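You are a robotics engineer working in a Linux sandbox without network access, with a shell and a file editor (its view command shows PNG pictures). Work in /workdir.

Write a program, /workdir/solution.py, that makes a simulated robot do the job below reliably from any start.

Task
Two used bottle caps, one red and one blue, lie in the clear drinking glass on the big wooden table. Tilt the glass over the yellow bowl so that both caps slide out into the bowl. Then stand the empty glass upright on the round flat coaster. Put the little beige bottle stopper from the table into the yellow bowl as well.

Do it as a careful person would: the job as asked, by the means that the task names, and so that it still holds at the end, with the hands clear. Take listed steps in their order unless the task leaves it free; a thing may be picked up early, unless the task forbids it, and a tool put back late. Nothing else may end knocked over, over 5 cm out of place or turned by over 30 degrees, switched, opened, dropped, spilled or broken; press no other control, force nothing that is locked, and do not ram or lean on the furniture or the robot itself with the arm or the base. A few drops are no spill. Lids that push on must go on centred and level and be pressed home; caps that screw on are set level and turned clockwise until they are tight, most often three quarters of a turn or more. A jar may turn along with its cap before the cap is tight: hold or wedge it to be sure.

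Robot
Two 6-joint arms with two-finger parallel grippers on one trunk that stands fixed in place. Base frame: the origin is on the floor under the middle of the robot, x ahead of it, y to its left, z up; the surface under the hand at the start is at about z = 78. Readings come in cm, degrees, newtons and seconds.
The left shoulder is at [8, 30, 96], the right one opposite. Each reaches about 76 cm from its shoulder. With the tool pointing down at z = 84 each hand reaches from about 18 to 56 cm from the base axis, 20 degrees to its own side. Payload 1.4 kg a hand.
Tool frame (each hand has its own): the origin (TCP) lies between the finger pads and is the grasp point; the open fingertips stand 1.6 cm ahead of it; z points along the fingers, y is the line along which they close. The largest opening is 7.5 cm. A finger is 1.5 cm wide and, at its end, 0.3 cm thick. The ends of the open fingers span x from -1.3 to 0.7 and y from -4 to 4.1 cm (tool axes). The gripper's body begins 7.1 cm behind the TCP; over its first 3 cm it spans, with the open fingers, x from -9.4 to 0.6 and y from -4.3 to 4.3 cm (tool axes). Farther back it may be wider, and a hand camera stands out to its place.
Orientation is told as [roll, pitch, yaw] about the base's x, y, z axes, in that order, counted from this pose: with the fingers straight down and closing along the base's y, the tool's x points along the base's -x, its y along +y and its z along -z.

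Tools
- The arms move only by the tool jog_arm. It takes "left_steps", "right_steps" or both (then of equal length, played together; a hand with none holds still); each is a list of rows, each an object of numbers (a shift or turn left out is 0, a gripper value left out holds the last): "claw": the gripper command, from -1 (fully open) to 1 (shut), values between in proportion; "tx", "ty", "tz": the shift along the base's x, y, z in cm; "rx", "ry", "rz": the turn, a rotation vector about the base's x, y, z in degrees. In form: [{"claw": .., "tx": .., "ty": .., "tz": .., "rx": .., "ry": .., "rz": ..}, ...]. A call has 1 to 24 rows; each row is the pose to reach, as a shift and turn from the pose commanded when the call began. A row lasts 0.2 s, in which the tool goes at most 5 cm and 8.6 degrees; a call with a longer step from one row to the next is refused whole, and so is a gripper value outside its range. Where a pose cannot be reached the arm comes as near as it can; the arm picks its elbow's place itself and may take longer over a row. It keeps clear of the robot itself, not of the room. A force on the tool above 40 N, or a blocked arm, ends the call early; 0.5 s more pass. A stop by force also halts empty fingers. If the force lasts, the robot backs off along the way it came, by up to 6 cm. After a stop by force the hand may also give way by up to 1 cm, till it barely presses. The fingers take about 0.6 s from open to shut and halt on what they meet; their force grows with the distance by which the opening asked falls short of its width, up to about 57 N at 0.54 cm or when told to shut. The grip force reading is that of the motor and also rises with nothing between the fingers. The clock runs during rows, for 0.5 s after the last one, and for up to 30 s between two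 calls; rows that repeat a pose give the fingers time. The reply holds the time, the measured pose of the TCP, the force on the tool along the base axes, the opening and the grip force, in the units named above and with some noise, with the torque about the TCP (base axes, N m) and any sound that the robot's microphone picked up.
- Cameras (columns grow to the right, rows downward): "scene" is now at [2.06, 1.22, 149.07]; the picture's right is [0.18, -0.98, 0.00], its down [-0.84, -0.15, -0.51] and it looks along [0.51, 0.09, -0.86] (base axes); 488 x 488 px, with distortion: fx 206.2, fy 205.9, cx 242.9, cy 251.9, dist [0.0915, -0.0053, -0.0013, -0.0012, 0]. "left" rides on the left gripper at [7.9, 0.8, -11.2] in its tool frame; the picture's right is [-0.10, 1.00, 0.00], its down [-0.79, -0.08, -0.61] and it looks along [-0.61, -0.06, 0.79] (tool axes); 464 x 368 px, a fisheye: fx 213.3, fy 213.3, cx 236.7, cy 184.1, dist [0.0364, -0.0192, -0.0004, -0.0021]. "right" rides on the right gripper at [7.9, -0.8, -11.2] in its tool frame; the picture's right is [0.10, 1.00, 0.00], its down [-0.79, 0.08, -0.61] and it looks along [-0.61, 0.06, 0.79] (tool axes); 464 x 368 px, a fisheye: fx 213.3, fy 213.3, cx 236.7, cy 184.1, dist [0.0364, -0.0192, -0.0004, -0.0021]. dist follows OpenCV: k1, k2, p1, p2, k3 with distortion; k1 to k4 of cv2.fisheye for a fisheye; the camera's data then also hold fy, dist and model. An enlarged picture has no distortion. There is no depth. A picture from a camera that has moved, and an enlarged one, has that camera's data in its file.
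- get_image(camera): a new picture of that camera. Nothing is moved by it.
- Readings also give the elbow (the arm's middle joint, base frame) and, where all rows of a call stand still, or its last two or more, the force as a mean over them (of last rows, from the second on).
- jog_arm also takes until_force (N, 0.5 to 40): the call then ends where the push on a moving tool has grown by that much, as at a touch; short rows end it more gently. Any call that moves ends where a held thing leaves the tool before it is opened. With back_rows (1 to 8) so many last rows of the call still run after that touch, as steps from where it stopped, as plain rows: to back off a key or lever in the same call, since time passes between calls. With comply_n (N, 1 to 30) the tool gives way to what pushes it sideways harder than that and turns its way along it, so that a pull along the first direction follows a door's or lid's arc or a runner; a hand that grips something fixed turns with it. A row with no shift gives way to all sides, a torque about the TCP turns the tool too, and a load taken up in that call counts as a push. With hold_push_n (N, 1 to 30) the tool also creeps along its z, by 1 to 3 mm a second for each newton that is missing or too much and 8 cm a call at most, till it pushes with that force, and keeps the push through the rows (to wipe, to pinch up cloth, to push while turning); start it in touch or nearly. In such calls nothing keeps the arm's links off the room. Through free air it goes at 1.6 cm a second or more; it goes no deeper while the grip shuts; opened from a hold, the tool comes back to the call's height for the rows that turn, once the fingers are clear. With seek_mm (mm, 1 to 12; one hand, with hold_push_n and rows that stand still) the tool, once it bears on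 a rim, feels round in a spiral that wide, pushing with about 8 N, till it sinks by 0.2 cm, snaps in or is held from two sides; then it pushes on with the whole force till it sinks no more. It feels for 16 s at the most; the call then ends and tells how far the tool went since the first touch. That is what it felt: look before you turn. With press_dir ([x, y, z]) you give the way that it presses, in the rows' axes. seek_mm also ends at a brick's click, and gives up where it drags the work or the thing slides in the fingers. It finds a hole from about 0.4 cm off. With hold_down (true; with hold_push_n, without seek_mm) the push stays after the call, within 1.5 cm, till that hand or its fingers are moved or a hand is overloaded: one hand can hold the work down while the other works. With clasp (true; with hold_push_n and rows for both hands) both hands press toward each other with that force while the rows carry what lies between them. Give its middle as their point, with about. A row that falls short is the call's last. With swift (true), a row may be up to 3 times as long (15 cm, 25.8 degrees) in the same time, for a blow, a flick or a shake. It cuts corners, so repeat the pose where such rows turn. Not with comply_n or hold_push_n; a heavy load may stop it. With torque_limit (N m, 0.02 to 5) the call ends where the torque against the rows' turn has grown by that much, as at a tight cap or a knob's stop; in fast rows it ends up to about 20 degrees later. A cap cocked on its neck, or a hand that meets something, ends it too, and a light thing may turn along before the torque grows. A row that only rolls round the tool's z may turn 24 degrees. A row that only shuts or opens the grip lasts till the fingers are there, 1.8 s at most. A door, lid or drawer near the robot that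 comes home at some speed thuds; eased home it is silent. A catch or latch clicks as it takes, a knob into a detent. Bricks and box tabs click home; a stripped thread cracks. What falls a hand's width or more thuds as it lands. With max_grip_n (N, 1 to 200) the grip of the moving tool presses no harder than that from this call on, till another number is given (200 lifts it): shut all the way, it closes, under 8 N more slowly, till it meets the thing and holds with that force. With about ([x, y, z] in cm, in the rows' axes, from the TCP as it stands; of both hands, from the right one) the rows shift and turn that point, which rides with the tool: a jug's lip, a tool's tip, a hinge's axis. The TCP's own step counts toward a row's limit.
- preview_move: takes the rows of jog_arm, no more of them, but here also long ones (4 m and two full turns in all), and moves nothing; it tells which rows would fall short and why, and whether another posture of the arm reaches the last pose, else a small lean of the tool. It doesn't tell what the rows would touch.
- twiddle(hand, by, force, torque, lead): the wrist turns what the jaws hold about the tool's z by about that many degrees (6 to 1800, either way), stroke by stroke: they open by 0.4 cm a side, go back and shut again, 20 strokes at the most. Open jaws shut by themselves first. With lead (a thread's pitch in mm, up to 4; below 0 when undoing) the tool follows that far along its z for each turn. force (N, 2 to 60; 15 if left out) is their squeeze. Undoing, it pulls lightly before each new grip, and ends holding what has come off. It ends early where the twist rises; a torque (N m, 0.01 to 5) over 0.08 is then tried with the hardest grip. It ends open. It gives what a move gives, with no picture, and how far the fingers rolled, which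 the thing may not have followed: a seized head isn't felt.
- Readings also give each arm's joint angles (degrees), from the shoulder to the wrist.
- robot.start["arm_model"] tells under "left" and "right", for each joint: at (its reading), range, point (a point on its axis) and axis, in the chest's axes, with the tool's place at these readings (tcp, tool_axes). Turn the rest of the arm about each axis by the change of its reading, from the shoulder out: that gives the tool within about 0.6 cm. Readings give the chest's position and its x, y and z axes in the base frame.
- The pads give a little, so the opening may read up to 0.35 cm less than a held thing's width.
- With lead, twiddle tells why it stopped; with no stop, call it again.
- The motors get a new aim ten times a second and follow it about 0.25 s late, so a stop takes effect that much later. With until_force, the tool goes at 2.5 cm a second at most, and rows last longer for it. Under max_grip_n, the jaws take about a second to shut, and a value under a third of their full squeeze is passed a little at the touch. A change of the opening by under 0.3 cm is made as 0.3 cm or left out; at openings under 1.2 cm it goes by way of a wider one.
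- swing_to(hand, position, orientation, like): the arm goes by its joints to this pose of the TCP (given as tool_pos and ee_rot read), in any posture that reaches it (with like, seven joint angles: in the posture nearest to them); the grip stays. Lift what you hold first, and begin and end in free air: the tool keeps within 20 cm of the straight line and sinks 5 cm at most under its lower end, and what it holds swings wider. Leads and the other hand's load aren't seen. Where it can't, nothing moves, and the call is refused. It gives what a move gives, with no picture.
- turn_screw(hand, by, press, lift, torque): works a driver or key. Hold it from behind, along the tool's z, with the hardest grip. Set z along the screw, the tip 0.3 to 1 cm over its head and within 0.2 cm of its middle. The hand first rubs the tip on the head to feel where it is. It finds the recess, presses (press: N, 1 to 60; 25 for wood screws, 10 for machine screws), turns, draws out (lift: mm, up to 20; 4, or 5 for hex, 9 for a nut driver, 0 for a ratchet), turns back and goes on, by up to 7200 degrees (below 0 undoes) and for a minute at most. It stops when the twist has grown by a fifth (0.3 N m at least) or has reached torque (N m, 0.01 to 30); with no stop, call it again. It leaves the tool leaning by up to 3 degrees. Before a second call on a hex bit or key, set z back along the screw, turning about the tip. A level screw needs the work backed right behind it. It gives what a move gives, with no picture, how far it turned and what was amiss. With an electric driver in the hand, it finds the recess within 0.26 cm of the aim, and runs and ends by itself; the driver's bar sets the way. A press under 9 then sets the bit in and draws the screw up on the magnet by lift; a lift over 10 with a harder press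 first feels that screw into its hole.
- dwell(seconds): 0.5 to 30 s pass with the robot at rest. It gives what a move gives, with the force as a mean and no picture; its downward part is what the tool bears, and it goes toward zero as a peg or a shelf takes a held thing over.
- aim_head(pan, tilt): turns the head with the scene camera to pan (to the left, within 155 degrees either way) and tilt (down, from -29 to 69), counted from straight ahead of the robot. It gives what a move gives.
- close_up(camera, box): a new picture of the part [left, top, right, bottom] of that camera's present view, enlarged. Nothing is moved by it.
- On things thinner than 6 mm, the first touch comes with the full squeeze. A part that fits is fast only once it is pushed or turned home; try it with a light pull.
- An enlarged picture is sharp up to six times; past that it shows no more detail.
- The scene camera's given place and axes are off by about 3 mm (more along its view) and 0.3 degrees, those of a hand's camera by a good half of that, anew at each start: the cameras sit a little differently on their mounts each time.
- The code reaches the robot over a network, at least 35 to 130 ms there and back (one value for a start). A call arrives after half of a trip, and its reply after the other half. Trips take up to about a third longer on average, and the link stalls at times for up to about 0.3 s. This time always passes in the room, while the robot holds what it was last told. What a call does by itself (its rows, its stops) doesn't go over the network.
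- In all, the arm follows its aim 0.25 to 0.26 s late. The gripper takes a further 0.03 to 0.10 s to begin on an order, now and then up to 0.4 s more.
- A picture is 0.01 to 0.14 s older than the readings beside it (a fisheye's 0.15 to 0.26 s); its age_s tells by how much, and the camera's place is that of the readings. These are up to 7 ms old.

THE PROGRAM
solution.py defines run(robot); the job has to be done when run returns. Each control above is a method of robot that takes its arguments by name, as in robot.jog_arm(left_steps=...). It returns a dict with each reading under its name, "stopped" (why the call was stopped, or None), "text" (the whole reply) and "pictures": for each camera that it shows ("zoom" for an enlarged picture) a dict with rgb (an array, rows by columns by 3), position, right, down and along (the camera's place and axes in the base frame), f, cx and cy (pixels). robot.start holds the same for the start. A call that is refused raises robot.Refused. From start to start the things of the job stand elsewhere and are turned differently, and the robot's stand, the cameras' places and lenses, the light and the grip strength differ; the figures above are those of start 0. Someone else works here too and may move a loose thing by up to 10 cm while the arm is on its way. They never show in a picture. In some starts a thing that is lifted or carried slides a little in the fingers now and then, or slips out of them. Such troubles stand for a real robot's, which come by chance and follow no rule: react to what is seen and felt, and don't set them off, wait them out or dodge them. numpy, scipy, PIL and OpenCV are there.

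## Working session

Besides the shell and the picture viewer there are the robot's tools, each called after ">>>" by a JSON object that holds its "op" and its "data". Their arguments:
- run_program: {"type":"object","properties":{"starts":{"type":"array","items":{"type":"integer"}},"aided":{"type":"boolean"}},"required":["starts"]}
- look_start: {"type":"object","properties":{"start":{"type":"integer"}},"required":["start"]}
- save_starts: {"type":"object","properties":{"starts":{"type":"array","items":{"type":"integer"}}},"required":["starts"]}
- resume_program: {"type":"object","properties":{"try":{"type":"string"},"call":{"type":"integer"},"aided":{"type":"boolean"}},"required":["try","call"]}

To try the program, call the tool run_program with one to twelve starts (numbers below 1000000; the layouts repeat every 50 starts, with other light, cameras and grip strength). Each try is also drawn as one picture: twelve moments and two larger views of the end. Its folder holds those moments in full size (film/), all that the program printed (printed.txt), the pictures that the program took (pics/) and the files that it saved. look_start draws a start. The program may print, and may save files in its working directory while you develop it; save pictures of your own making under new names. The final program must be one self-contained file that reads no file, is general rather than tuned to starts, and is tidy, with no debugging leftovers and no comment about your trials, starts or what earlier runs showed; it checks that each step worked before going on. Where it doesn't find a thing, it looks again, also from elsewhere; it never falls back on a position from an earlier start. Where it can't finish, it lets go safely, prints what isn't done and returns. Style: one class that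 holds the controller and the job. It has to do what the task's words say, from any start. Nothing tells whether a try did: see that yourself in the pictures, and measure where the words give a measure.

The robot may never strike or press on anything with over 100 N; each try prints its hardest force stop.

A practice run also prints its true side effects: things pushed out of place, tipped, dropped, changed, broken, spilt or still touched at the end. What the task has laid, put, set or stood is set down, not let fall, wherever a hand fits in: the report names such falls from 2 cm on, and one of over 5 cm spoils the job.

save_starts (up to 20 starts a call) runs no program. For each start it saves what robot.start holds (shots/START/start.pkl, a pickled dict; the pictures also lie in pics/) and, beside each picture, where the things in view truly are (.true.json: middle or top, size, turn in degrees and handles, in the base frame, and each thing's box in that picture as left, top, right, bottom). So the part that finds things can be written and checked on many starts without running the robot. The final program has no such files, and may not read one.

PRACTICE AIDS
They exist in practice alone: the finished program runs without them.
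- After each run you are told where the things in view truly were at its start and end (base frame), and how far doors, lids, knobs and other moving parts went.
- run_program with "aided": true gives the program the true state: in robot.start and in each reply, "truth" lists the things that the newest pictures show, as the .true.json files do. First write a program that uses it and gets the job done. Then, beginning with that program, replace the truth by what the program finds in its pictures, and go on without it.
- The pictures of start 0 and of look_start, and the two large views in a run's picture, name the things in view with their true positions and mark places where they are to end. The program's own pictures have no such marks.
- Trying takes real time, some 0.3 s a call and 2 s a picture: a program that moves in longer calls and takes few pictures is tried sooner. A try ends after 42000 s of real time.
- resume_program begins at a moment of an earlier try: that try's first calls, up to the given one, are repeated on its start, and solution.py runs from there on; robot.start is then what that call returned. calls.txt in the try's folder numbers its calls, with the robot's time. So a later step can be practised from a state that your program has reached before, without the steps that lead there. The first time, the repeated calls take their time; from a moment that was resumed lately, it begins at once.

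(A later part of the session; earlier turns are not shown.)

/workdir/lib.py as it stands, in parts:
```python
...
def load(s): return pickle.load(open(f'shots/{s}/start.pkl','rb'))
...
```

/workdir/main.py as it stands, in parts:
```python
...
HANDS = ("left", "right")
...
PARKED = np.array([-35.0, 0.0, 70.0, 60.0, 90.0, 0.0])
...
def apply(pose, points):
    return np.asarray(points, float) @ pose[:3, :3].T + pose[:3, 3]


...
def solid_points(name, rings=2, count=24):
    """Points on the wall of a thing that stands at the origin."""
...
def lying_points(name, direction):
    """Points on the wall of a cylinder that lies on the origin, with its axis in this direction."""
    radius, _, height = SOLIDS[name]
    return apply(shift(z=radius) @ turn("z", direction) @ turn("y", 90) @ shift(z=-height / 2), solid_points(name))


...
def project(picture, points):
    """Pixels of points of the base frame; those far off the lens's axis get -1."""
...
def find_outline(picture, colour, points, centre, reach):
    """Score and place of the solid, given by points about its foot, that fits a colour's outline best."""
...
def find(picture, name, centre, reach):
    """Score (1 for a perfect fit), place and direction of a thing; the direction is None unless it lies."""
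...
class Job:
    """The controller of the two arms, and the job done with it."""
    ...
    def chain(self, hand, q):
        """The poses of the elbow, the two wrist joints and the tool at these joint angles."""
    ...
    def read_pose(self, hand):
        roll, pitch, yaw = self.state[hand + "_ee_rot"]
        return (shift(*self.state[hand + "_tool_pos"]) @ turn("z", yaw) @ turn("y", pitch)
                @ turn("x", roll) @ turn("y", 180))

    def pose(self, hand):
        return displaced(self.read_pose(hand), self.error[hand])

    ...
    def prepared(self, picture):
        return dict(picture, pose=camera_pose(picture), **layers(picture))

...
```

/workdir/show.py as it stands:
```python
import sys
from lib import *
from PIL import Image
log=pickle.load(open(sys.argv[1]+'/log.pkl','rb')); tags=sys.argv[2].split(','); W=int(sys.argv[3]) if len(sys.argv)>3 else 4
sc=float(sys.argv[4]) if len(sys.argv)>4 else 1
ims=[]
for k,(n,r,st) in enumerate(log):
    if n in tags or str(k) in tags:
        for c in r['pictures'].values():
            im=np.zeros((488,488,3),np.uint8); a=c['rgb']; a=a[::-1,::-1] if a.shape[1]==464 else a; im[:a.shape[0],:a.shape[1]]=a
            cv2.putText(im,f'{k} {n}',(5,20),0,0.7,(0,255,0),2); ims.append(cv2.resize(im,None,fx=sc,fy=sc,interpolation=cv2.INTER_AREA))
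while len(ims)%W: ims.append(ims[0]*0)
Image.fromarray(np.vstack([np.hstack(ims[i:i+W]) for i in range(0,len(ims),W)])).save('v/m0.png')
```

```bash
cd /workdir && cut -c1-220 runs/010_start21/trace.txt | head -120
```

```text
0 >> survey
1    truth ribbed glass [56.0, 0.0, 82.7] 0
1    truth enamel bowl [67.8, 24.5, 81.1] 0
1    truth cork coaster [55.5, -15.7, 78.3] 0
1    truth cork [48.6, 15.2, 79.9] 0
7    survey -> None {glass:[56.04, -0.14, 78.0],bowl:[68.03, 24.58, 78.0],coaster:[55.55, -15.85, 78.0],cork:[48.64, 15.2, 78.0]}set(){}
7    glass_on_coaster -> False 
7 >> take glass bowl
7 >> approach left glass glass fn (above,before,close) 7.50
10    sight left -> pic True [0.11, 0.51, -0.59, 1.71, 0.35, -1.99] gap 7.49
11    look left glass -> ([56.03, -0.16, 78.0],None) 
13    sight left -> pic True [0.11, 0.58, -0.57, 1.82, 0.22, -1.96] gap 7.49
14    look left glass -> ([56.03, -0.15, 78.0],None) 
16    sight left -> pic True [0.19, 0.6, -0.63, 1.83, 0.26, -2.04] gap 7.49
17    look left glass -> ([56.04, -0.15, 78.0],None) 
20    sight left -> pic True [0.13, 0.5, -0.67, 1.87, 0.22, -2.13] gap 7.49
21    align left P[55.68, 0.07, 82.47] 0.25 -> None [0.08, -0.02, 0.1, 0.07, -0.16, -0.06]
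23    truth ribbed glass [56.2, 0.0, 91.3] 0
23 >> pour left
24    plan_pour left 116 -> (50,70) 
25    truth ribbed glass [64.8, 16.2, 92.4] 59
26    sight left -> pic True [-0.06, 0.19, -0.33, 0.28, 0.54, -2.0] gap 6.03
26    look left bowl -> ([68.03, 24.58, 78.0],None) 
27    truth ribbed glass [64.9, 16.8, 89.9] 72
28    sight left -> pic True [-0.06, 0.19, -0.28, 0.05, 0.18, -1.8] gap 6.03
28    look left bowl -> ([68.03, 24.58, 78.0],None) 
29    truth ribbed glass [64.9, 16.8, 89.2] 72
29    align left P[64.87, 16.6, 89.34] 0.50 -> None [-0.07, 0.02, -0.07, -0.04, 0.05, -0.27]
30 !! jog_arm None ['heard: thud, thud']
30    truth ribbed glass [65.8, 18.8, 93.1] 108
31    truth ribbed glass [66.0, 19.4, 94.1] 116
33    truth ribbed glass [65.1, 17.3, 89.9] 74
34    truth ribbed glass [64.9, 16.9, 91.5] 58
35    sight left -> pic True [0.01, 0.52, -0.47, 0.21, 0.61, -1.69] gap 6.03
35    caps_in_glass left -> False 
35 >> put left coaster fn
35 >> approach left glass coaster fn (above,over)
36    truth ribbed glass [49.3, -9.5, 92.7] 2
37    sight left -> pic True [0.28, 0.56, -1.02, 2.27, 0.19, -2.08] gap 6.01
37    look left coaster -> ([55.58, -15.83, 78.0],None) 
38    truth ribbed glass [55.6, -15.6, 85.7] 0
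39    sight left -> pic True [0.23, 0.49, -1.11, 2.43, 0.09, -2.3] gap 6.01
39    look left coaster -> ([55.53, -15.85, 78.0],None) 
39    align left P[55.3, -15.63, 85.69] 0.30 -> None [-0.0, 0.01, -0.11, 0.34, -0.08, -0.38]
41    truth ribbed glass [55.6, -15.6, 85.2] 0
43    truth ribbed glass [55.6, -15.6, 84.5] 0
45    truth ribbed glass [55.6, -15.5, 83.9] 0
46    truth ribbed glass [55.6, -15.5, 83.5] 0
50    touch_down left P[55.3, -15.63, 83.19] 2.50 -> None [0.23, -0.05, 0.12, -0.33, -0.32, 0.01]
50 >> let_go left glass 7.50
53 >> survey
58 >> search
60    sight left -> pic True [-0.03, 0.22, 0.08, -1.39, 0.5, -1.55] gap 7.49
62    sight left -> pic True [0.04, 0.31, -0.11, -0.49, 1.16, -1.56] gap 7.49
64    sight left -> pic True [0.19, 0.32, -0.46, 0.87, 1.16, -1.58] gap 7.49
66    sight left -> pic True [0.01, -0.16, 0.05, -1.89, 0.07, -1.87] gap 7.49
69    sight right -> pic True [-0.12, -0.26, 0.19, 2.71, -4.95, -4.72] gap 7.49
69 >> free_hands
69 >> survey
73 >> search
75    sight left -> pic True [-0.03, 0.2, 0.07, -1.42, 0.7, -1.58] gap 7.49
77    sight left -> pic True [0.07, 0.32, -0.08, -0.36, 1.15, -1.51] gap 7.49
79    sight left -> pic True [0.18, 0.35, -0.51, 0.79, 1.05, -1.57] gap 7.49
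81    sight left -> pic True [0.0, -0.15, 0.05, -1.94, 0.06, -1.83] gap 7.49
84    sight right -> pic True [-0.23, -0.19, -0.12, 2.62, -5.04, -4.97] gap 7.49
84 >> free_hands
84 >> survey
88 >> search
90    sight left -> pic True [-0.05, 0.18, 0.05, -1.45, 0.67, -1.62] gap 7.49
92    sight left -> pic True [0.08, 0.33, -0.09, -0.35, 1.13, -1.54] gap 7.49
94    sight left -> pic True [0.22, 0.37, -0.43, 0.76, 1.19, -1.59] gap 7.49
96    sight left -> pic True [0.0, -0.15, 0.06, -1.88, 0.08, -1.83] gap 7.49
97 >> free_hands
97 >> survey
100 >> search
102    sight left -> pic True [-0.02, 0.17, 0.07, -1.45, 0.67, -1.61] gap 7.49
104    sight left -> pic True [0.08, 0.31, -0.1, -0.4, 1.12, -1.55] gap 7.49
106    sight left -> pic True [0.12, 0.37, -0.51, 0.82, 1.02, -1.55] gap 7.49
108    sight left -> pic True [0.01, -0.15, 0.02, -1.91, 0.1, -1.85] gap 7.49
109 >> free_hands
109 >> survey
112    survey -> None {glass:[56.34, -15.99, 78.0],bowl:[68.04, 24.59, 78.0],coaster:[55.49, -15.82, 78.0],cork:[48.65, 15.2, 78.0]}{'red cap', 'blue cap'}{}
112    glass_on_coaster -> True 
112 >> take cork bowl
112 >> approach left cork cork fn (above,before,close) 5.20
114    sight left -> pic True [-0.02, 0.37, -0.18, -0.29, 1.05, -1.86] gap 5.15
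114    look left cork -> ([48.65, 15.2, 78.0],None) 
116    sight left -> pic True [0.01, 0.45, -0.19, -0.09, 1.0, -1.88] gap 5.15
116    look left cork -> ([48.65, 15.2, 78.0],None) 
118    sight left -> pic True [0.02, 0.51, -0.19, -0.08, 1.03, -1.87] gap 5.15
118    look left cork -> ([48.62, 15.22, 78.0],None) 
121    sight left -> pic True [0.01, 0.53, -0.2, -0.08, 1.04, -1.86] gap 5.15
121    align left P[48.48, 15.27, 80.77] 0.25 -> None [-0.06, 0.03, -0.0, 0.29, 0.07, 0.16]
123    truth cork [48.5, 15.1, 88.2] 0
123 >> put left bowl fn
123 >> approach left cork bowl fn (above,over)
123    plan_into_bowl left -> P[67.65, 24.63, 81.1] 
124    truth cork [65.9, 24.5, 91.3] 15
125    sight left -> pic True [-0.0, 0.1, -0.35, 0.04, 1.08, -2.4] gap 2.08
125    look left bowl -> ([67.86, 24.44, 78.0],None) 
126    truth cork [67.6, 24.5, 82.4] 15
127    sight left -> pic True [0.02, 0.19, -0.36, 0.06, 1.15, -2.42] gap 2.08
127    look left bowl -> ([67.86, 24.44, 78.0],None) 
127    align left P[67.47, 24.48, 83.1] 0.30 -> None [-0.14, 0.03, -0.2, 0.18, 0.44, -0.2]
128    truth cork [67.7, 24.5, 81.8] 15
131    truth cork [67.6, 24.5, 80.6] 15
134    touch_down left P[67.47, 24.48, 81.1] 0.30 -> None [0.05, 0.03, -0.0, -0.02, -0.14, 0.08]
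134 >> let_go left cork 3.58
135    truth cork [68.3, 24.5, 80.3] 0
137 >> survey
141    survey -> None {glass:[56.34, -15.99, 78.0],bowl:[68.02, 24.58, 78.0],coaster:[55.48, -15.82, 78.0]}{'red cap', 'blue cap', 'cork'}{}
141    glass_on_coaster -> True 
```

```bash
cd /workdir && python show.py runs/010_start17 100,102,104 3 1 && cp v/m0.png v/m1.png && python show.py runs/010_start21 56,57,60,62,64,66,69,112 4 0.75 && cut -c1-200 runs/010_start24/trace.txt | sed -n '/let_go left glass/,$p' | grep -v sight; cat runs/010_start21/calls.txt | sed -n 66,72p | cut -c1-300
```

```text
49 >> let_go left glass 7.50
52 >> survey
58 >> search
75    survey -> None {glass:[37.8, -18.43, 78.0],bowl:[42.19, 24.67, 78.0],coaster:[37.75, -17.78, 78.0],cork:[41.31, 13.93, 78.0]}{'blue cap', 'red cap'}{}
75    glass_on_coaster -> True 
75 >> take cork bowl
75 >> approach left cork cork fn (above,before,close) 5.20
79    look left cork -> ([41.19, 13.67, 78.0],None) 
82    look left cork -> ([41.3, 13.72, 78.0],None) 
85    look left cork -> None 
85 >> survey
91 >> search
105    survey -> None {glass:[37.8, -18.43, 78.0],bowl:[42.19, 24.66, 78.0],coaster:[37.75, -17.78, 78.0],cork:[41.47, 14.93, 78.0]}{'blue cap', 'red cap'}{'cork': 75}
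105 >> approach right cork cork fn (above,before,close) 5.20
108    look right cork -> ([41.23, 13.88, 78.0],None) 
110    look right cork -> ([41.26, 13.88, 78.0],None) 
112    look right cork -> ([41.23, 13.86, 78.0],None) 
114    look right cork -> ([41.23, 13.71, 78.0],None) 
117    align right P[41.2, 13.5, 80.74] 0.25 -> None [-0.04, 0.05, -0.01, -0.32, 0.19, 0.12]
119    truth cork [41.3, 13.3, 88.2] 0
119 >> put right bowl fn
119 >> approach right cork bowl fn (above,over)
119    plan_into_bowl right -> P[42.02, 24.4, 81.18] 
120    truth cork [41.6, 22.7, 91.5] 10
121    look right bowl -> ([42.14, 24.45, 78.0],None) 
122    truth cork [42.6, 24.3, 82.8] 10
124    look right bowl -> ([41.94, 24.7, 78.0],None) 
125    truth cork [42.1, 24.5, 83.3] 10
127    truth cork [42.0, 24.4, 82.7] 10
128    align right P[41.77, 24.44, 83.18] 0.30 -> None [-0.02, -0.22, -0.26, -0.47, 0.23, -0.03]
129    truth cork [42.1, 24.5, 82.2] 11
131    truth cork [42.2, 24.6, 81.8] 11
132    truth cork [42.1, 24.5, 81.1] 11
134    truth cork [42.2, 24.8, 81.5] 11
135    truth cork [41.9, 24.3, 80.9] 10
135    touch_down right P[41.77, 24.44, 81.18] 0.30 -> None [-0.1, -0.31, -0.1, -0.55, 0.29, 0.07]
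135 >> let_go right cork 3.61
136    truth cork [42.1, 24.6, 80.3] 0
137 >> survey
142    survey -> None {glass:[37.8, -18.43, 78.0],bowl:[42.19, 24.66, 78.0],coaster:[37.74, -17.78, 78.0]}{'blue cap', 'cork', 'red cap'}{}
142    glass_on_coaster -> True 
66 105.5 s get_image
67 109.1 s jog_arm
68 112.9 s jog_arm
69 113.0 s get_image
70 117.4 s jog_arm
71 117.5 s close_up
72 117.6 s close_up
```

View /workdir/v/m1.png

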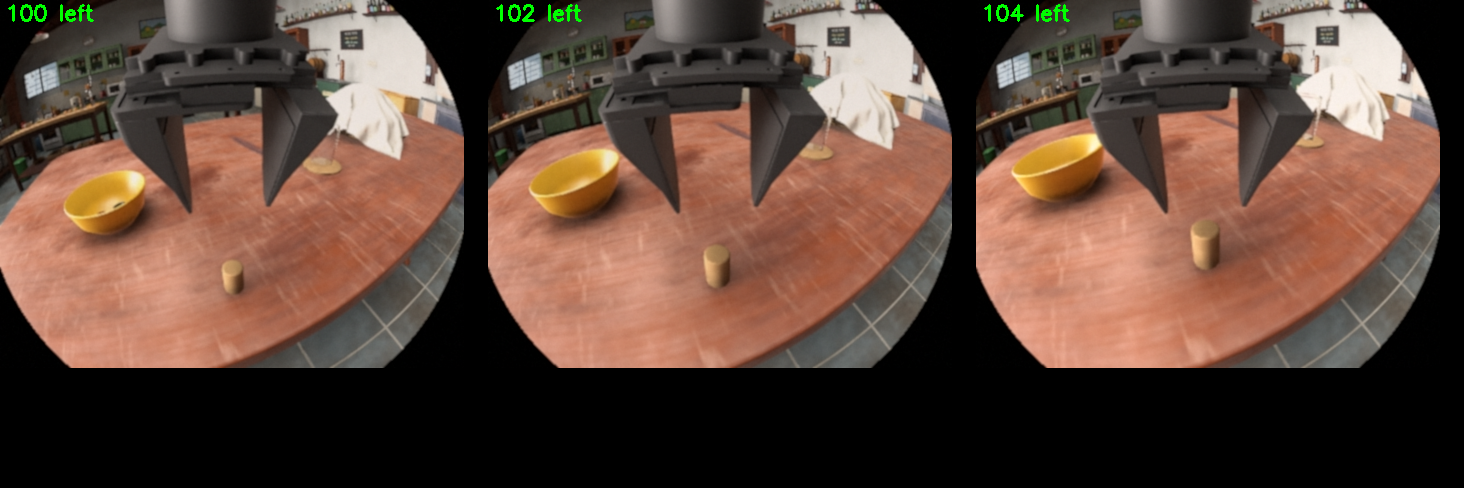

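View /workdir/v/m0.png

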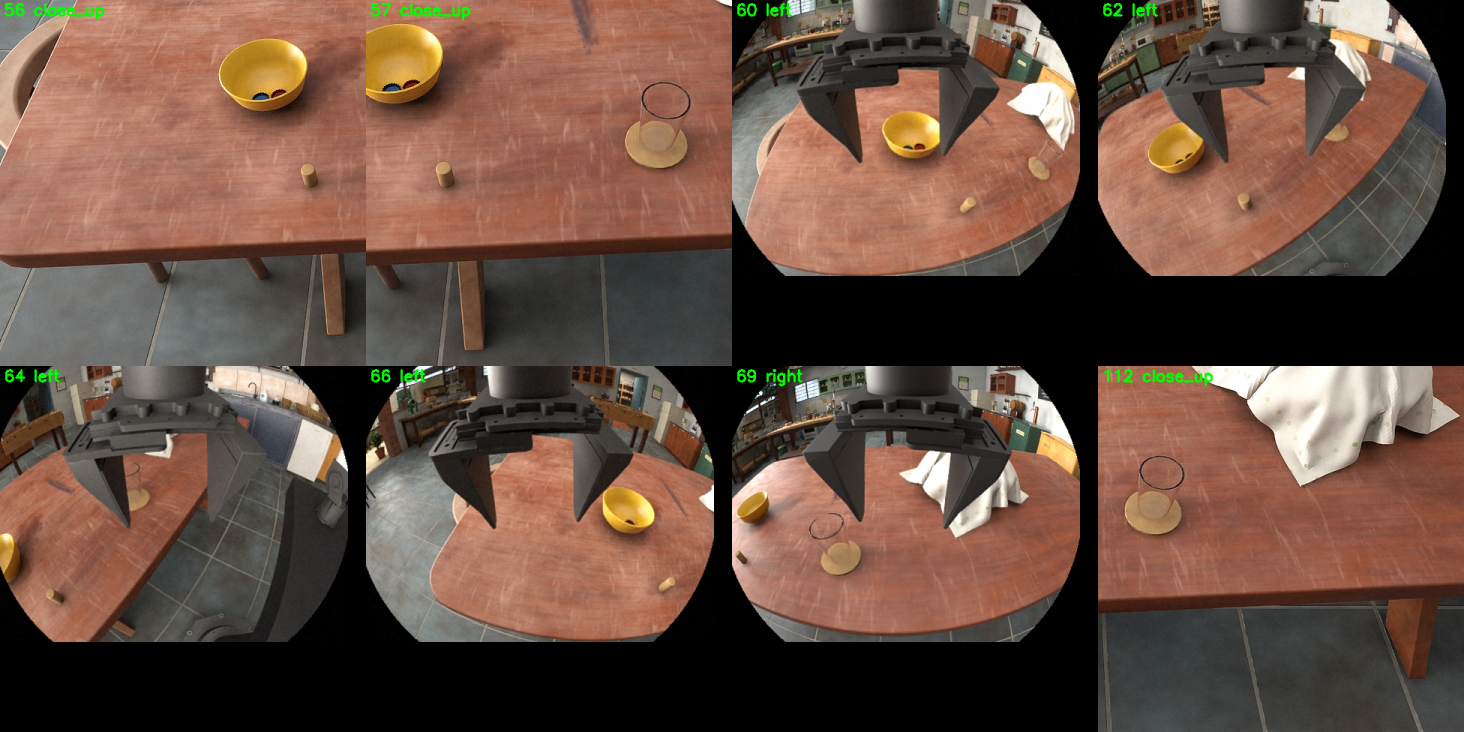

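```bash
cd /workdir && cat > t30.py <<'E'
import sys,pickle,types,glob,time
from main import *
from PIL import Image
def cls(p):
    im=np.zeros_like(p['rgb'])
    for k,c in (('wood',(110,60,50)),('tan',(0,200,200)),('yellow',(255,255,0)),('red',(255,0,0)),('blue',(0,0,255))): im[p[k]]=c
    return im
d=sys.argv[1]; ims=[]
log=pickle.load(open(d+'/log.pkl','rb')); J=Job(types.SimpleNamespace(start=log[0][1]))
pl=np.array(eval(sys.argv[3])); R=float(sys.argv[4])
for k in map(int,sys.argv[2].split(',')):
    n,r,st=log[k]; p=J.prepared(list(r['pictures'].values())[0])
    if n in HANDS:
        J.state=st; J.error=log[k+1][1]['job']['error']; p['pose']=J.pose(n)@np.linalg.inv(J.read_pose(n))@p['pose']
    px=project(p,pl+solid_points('coaster')*R/4.7); c=tuple(map(float,(px.min(0)+px.max(0))/2)); w=int(np.ptp(px,axis=0).max())
    print(k,n,find(p,'cork',pl,6))
    ims.append(np.vstack([cv2.resize(cv2.getRectSubPix(a,(w,w),c),(240,240),interpolation=cv2.INTER_CUBIC) for a in (p['rgb'],cls(p))]))
Image.fromarray(np.hstack(ims)).save('v/m1.png')
E
python t30.py runs/010_start24 5,56,78,84,108,114 "[41.5,13.2,78]" 7
cat > t31.py <<'E'
import sys,pickle,types,glob,time
from main import *
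np.set_printoptions(linewidth=220,suppress=True,precision=2)
R=[]
for d in sorted(sum([glob.glob(f'runs/{a}_*') for a in sys.argv[1:]],[])):
    log=pickle.load(open(d+'/log.pkl','rb')); J=Job(types.SimpleNamespace(start=log[0][1])); tr=open(d+'/trace.txt').read().split('\n'); tag=d.split('start')[-1]
    ks=[int(l.split()[0]) for l in tr if ' look ' in l and l.split()[3]=='cork'][:6]+[5,6]
    for k in ks:
        if k>10:
            while log[k][0] not in HANDS: k-=1
        n,r,st=log[k]
        if not r['pictures'] or n=='scene': continue
        p=J.prepared(list(r['pictures'].values())[0])
        if n in HANDS:
            J.state=st; J.error=log[k+1][1]['job']['error']; p['pose']=J.pose(n)@np.linalg.inv(J.read_pose(n))@p['pose']
        T=[t for kk in range(k+1) for t in log[kk][1].get('truth',[]) if t['name']=='cork'][-1]; pl=np.r_[T['centre'][:2],78]
        px=project(p,pl)
        if px.min()<20 or px.max()>468: continue
        s,a=find_outline(p,'tan',solid_points('cork'),pl,3); l=max(find_outline(p,'tan',lying_points('cork',di),pl,3)[0] for di in range(0,180,15))
        R.append((n in HANDS,round(l-s,2),round(s,2),round(np.linalg.norm(a-pl),2),tag,k))
for h in(0,1):
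    r=[x[1:] for x in R if x[0]==h]; print(len(r))
    for i,rev in((0,1),(1,0),(2,1)): print([tuple(map(str,x)) for x in sorted(r,key=lambda x:x[i],reverse=rev)[:6]])
E
python t31.py 009 010
```

```text
5 close_up (0.6755126714706421, array([41.25494045, 13.69770936, 78.        ]), None)
56 close_up (0.6219937801361084, array([41.24610789, 13.69323037, 78.        ]), None)
78 left (0.46762627363204956, array([41.26625694, 13.81911482, 78.        ]), None)
84 left (0.3838614225387573, array([41.26871878, 13.85684549, 78.        ]), None)
108 right (0.776384711265564, array([41.22280029, 13.87746826, 78.        ]), None)
114 right (0.7205724120140076, array([41.24084565, 13.71489257, 78.        ]), None)
34
[('-0.16', '0.69', '0.27', '14', '5'), ('-0.19', '0.77', '0.26', '14', '6'), ('-0.24', '0.84', '0.82', '10', '6'), ('-0.24', '0.7', '0.73', '19', '5'), ('-0.25', '0.68', '0.46', '20', '5'), ('-0.26', '0.86', '0.36', '4', '6')]
[('-0.25', '0.68', '0.46', '20', '5'), ('-0.34', '0.68', '0.55', '24', '5'), ('-0.16', '0.69', '0.27', '14', '5'), ('-0.24', '0.7', '0.73', '19', '5'), ('-0.3', '0.73', '0.49', '17', '5'), ('-0.27', '0.73', '0.45', '20', '6')]
[('-0.43', '0.79', '1.24', '26', '6'), ('-0.4', '0.83', '0.96', '16', '6'), ('-0.46', '0.82', '0.89', '23', '5'), ('-0.44', '0.84', '0.87', '23', '6'), ('-0.27', '0.79', '0.84', '10', '5'), ('-0.24', '0.84', '0.82', '10', '6')]
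74
[('0.1', '0.68', '0.48', '20', '103'), ('0.07', '0.73', '0.49', '17', '104'), ('-0.01', '0.48', '0.64', '24', '81'), ('-0.01', '0.38', '0.7', '24', '84'), ('-0.02', '0.75', '0.62', '19', '73'), ('-0.02', '0.78', '0.07', '21', '118')]
[('-0.01', '0.38', '0.7', '24', '84'), ('-0.02', '0.47', '0.66', '24', '78'), ('-0.01', '0.48', '0.64', '24', '81'), ('-0.13', '0.61', '0.73', '19', '62'), ('-0.15', '0.64', '0.51', '20', '99'), ('-0.15', '0.65', '0.48', '20', '108')]
[('-0.05', '0.83', '1.33', '26', '64'), ('-0.13', '0.83', '1.32', '26', '62'), ('-0.27', '0.76', '1.25', '26', '60'), ('-0.24', '0.78', '1.18', '19', '64'), ('-0.07', '0.85', '1.04', '16', '103'), ('-0.11', '0.84', '1.03', '16', '101')]
```

View /workdir/v/m1.png

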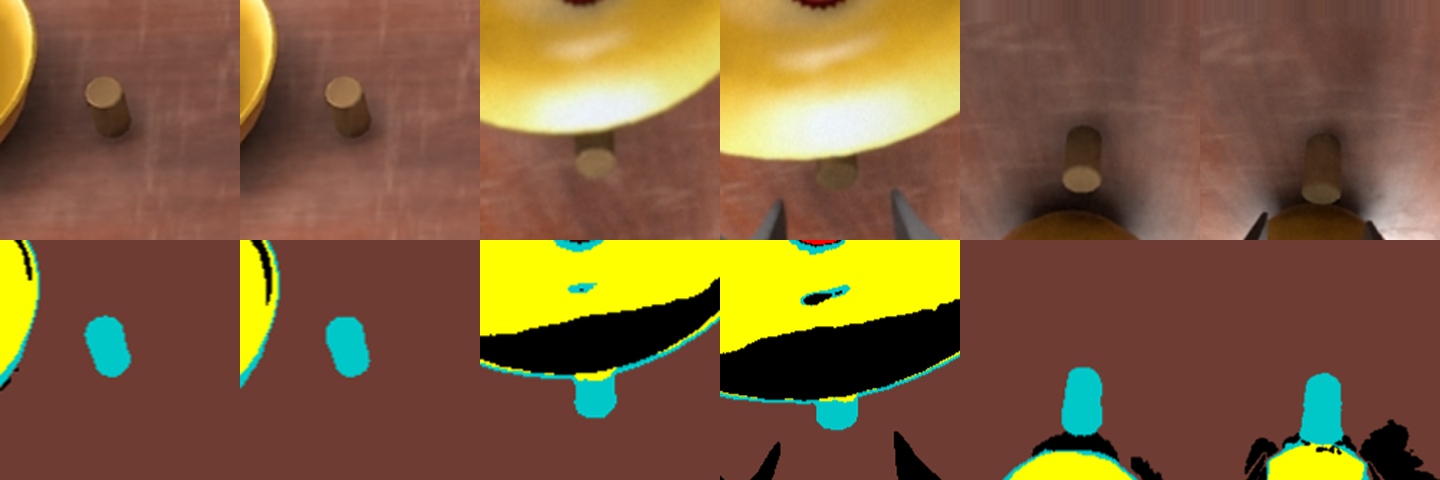

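```bash
cd /workdir && cat > t32.py <<'E'
import sys,pickle,types,glob,time
from main import *
log=pickle.load(open('runs/010_start24/log.pkl','rb')); J=Job(types.SimpleNamespace(start=log[0][1]))
for k,y in ((56,32),(57,0),(58,-32)):
    p=J.prepared(log[k][1]['pictures']['zoom']); c=np.array([52.,y,78])
    print(k,find_outline(p,'tan',solid_points('cork'),c,32),find(p,'cork',c,32))
J.error['right']*=0
for q in ([0,26.6,93,60,90,0],PARKED,[0,30,60,75,90,0],[0,25,55,85,90,0],[0,35,50,80,90,0],[0,30,45,88,90,0]):
    P=J.chain('left',np.array(q,float))[3]; print(q,P[:3,3].round(1),P[:3,2].round(2),apply(P,[7.9,.8,-11.2]).round(1))
print(J.arm['left']['range'])
E
python t32.py
```

```text
56 (0.26640212535858154, array([43.11239998, 24.80076784, 78.        ])) (0.37537565946578977, array([24.52169297, 10.2581282 , 78.        ]), 15)
57 (0.24845904111862183, array([25.12538768, 10.24959884, 78.        ])) (0.3526521635055542, array([24.63986116, 10.28363594, 78.        ]), 15)
58 (0.2595403790473938, array([ 39.90805888, -14.88012594,  78.        ])) (0.2799950850009918, array([ 39.90260113, -14.84100083,  78.        ]), 150)
[0, 26.6, 93, 60, 90, 0] [39.9 30.  88.7] [ 0.01  0.   -1.  ] [31.9 30.8 99.8]
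[-35.   0.  70.  60.  90.   0.] [ 37.6  52.1 117.6] [ 0.63  0.44 -0.64] [ 25.9  44.9 118.7]
[0, 30, 60, 75, 90, 0] [ 47.7  30.  100.5] [ 0.26  0.   -0.97] [ 37.1  30.8 109.3]
[0, 25, 55, 85, 90, 0] [ 44.2  30.  105.7] [ 0.26  0.   -0.97] [ 33.7  30.8 114.5]
[0, 35, 50, 80, 90, 0] [ 49.   30.  101.4] [ 0.26  0.   -0.97] [ 38.5  30.8 110.2]
[0, 30, 45, 88, 90, 0] [ 46.1  30.  106.7] [ 0.29  0.   -0.96] [ 35.3  30.8 115.1]
[[-148.  -88.    2.  -88.    2. -118.]
 [ 173.  118.  175.   88.  178.  118.]]
```

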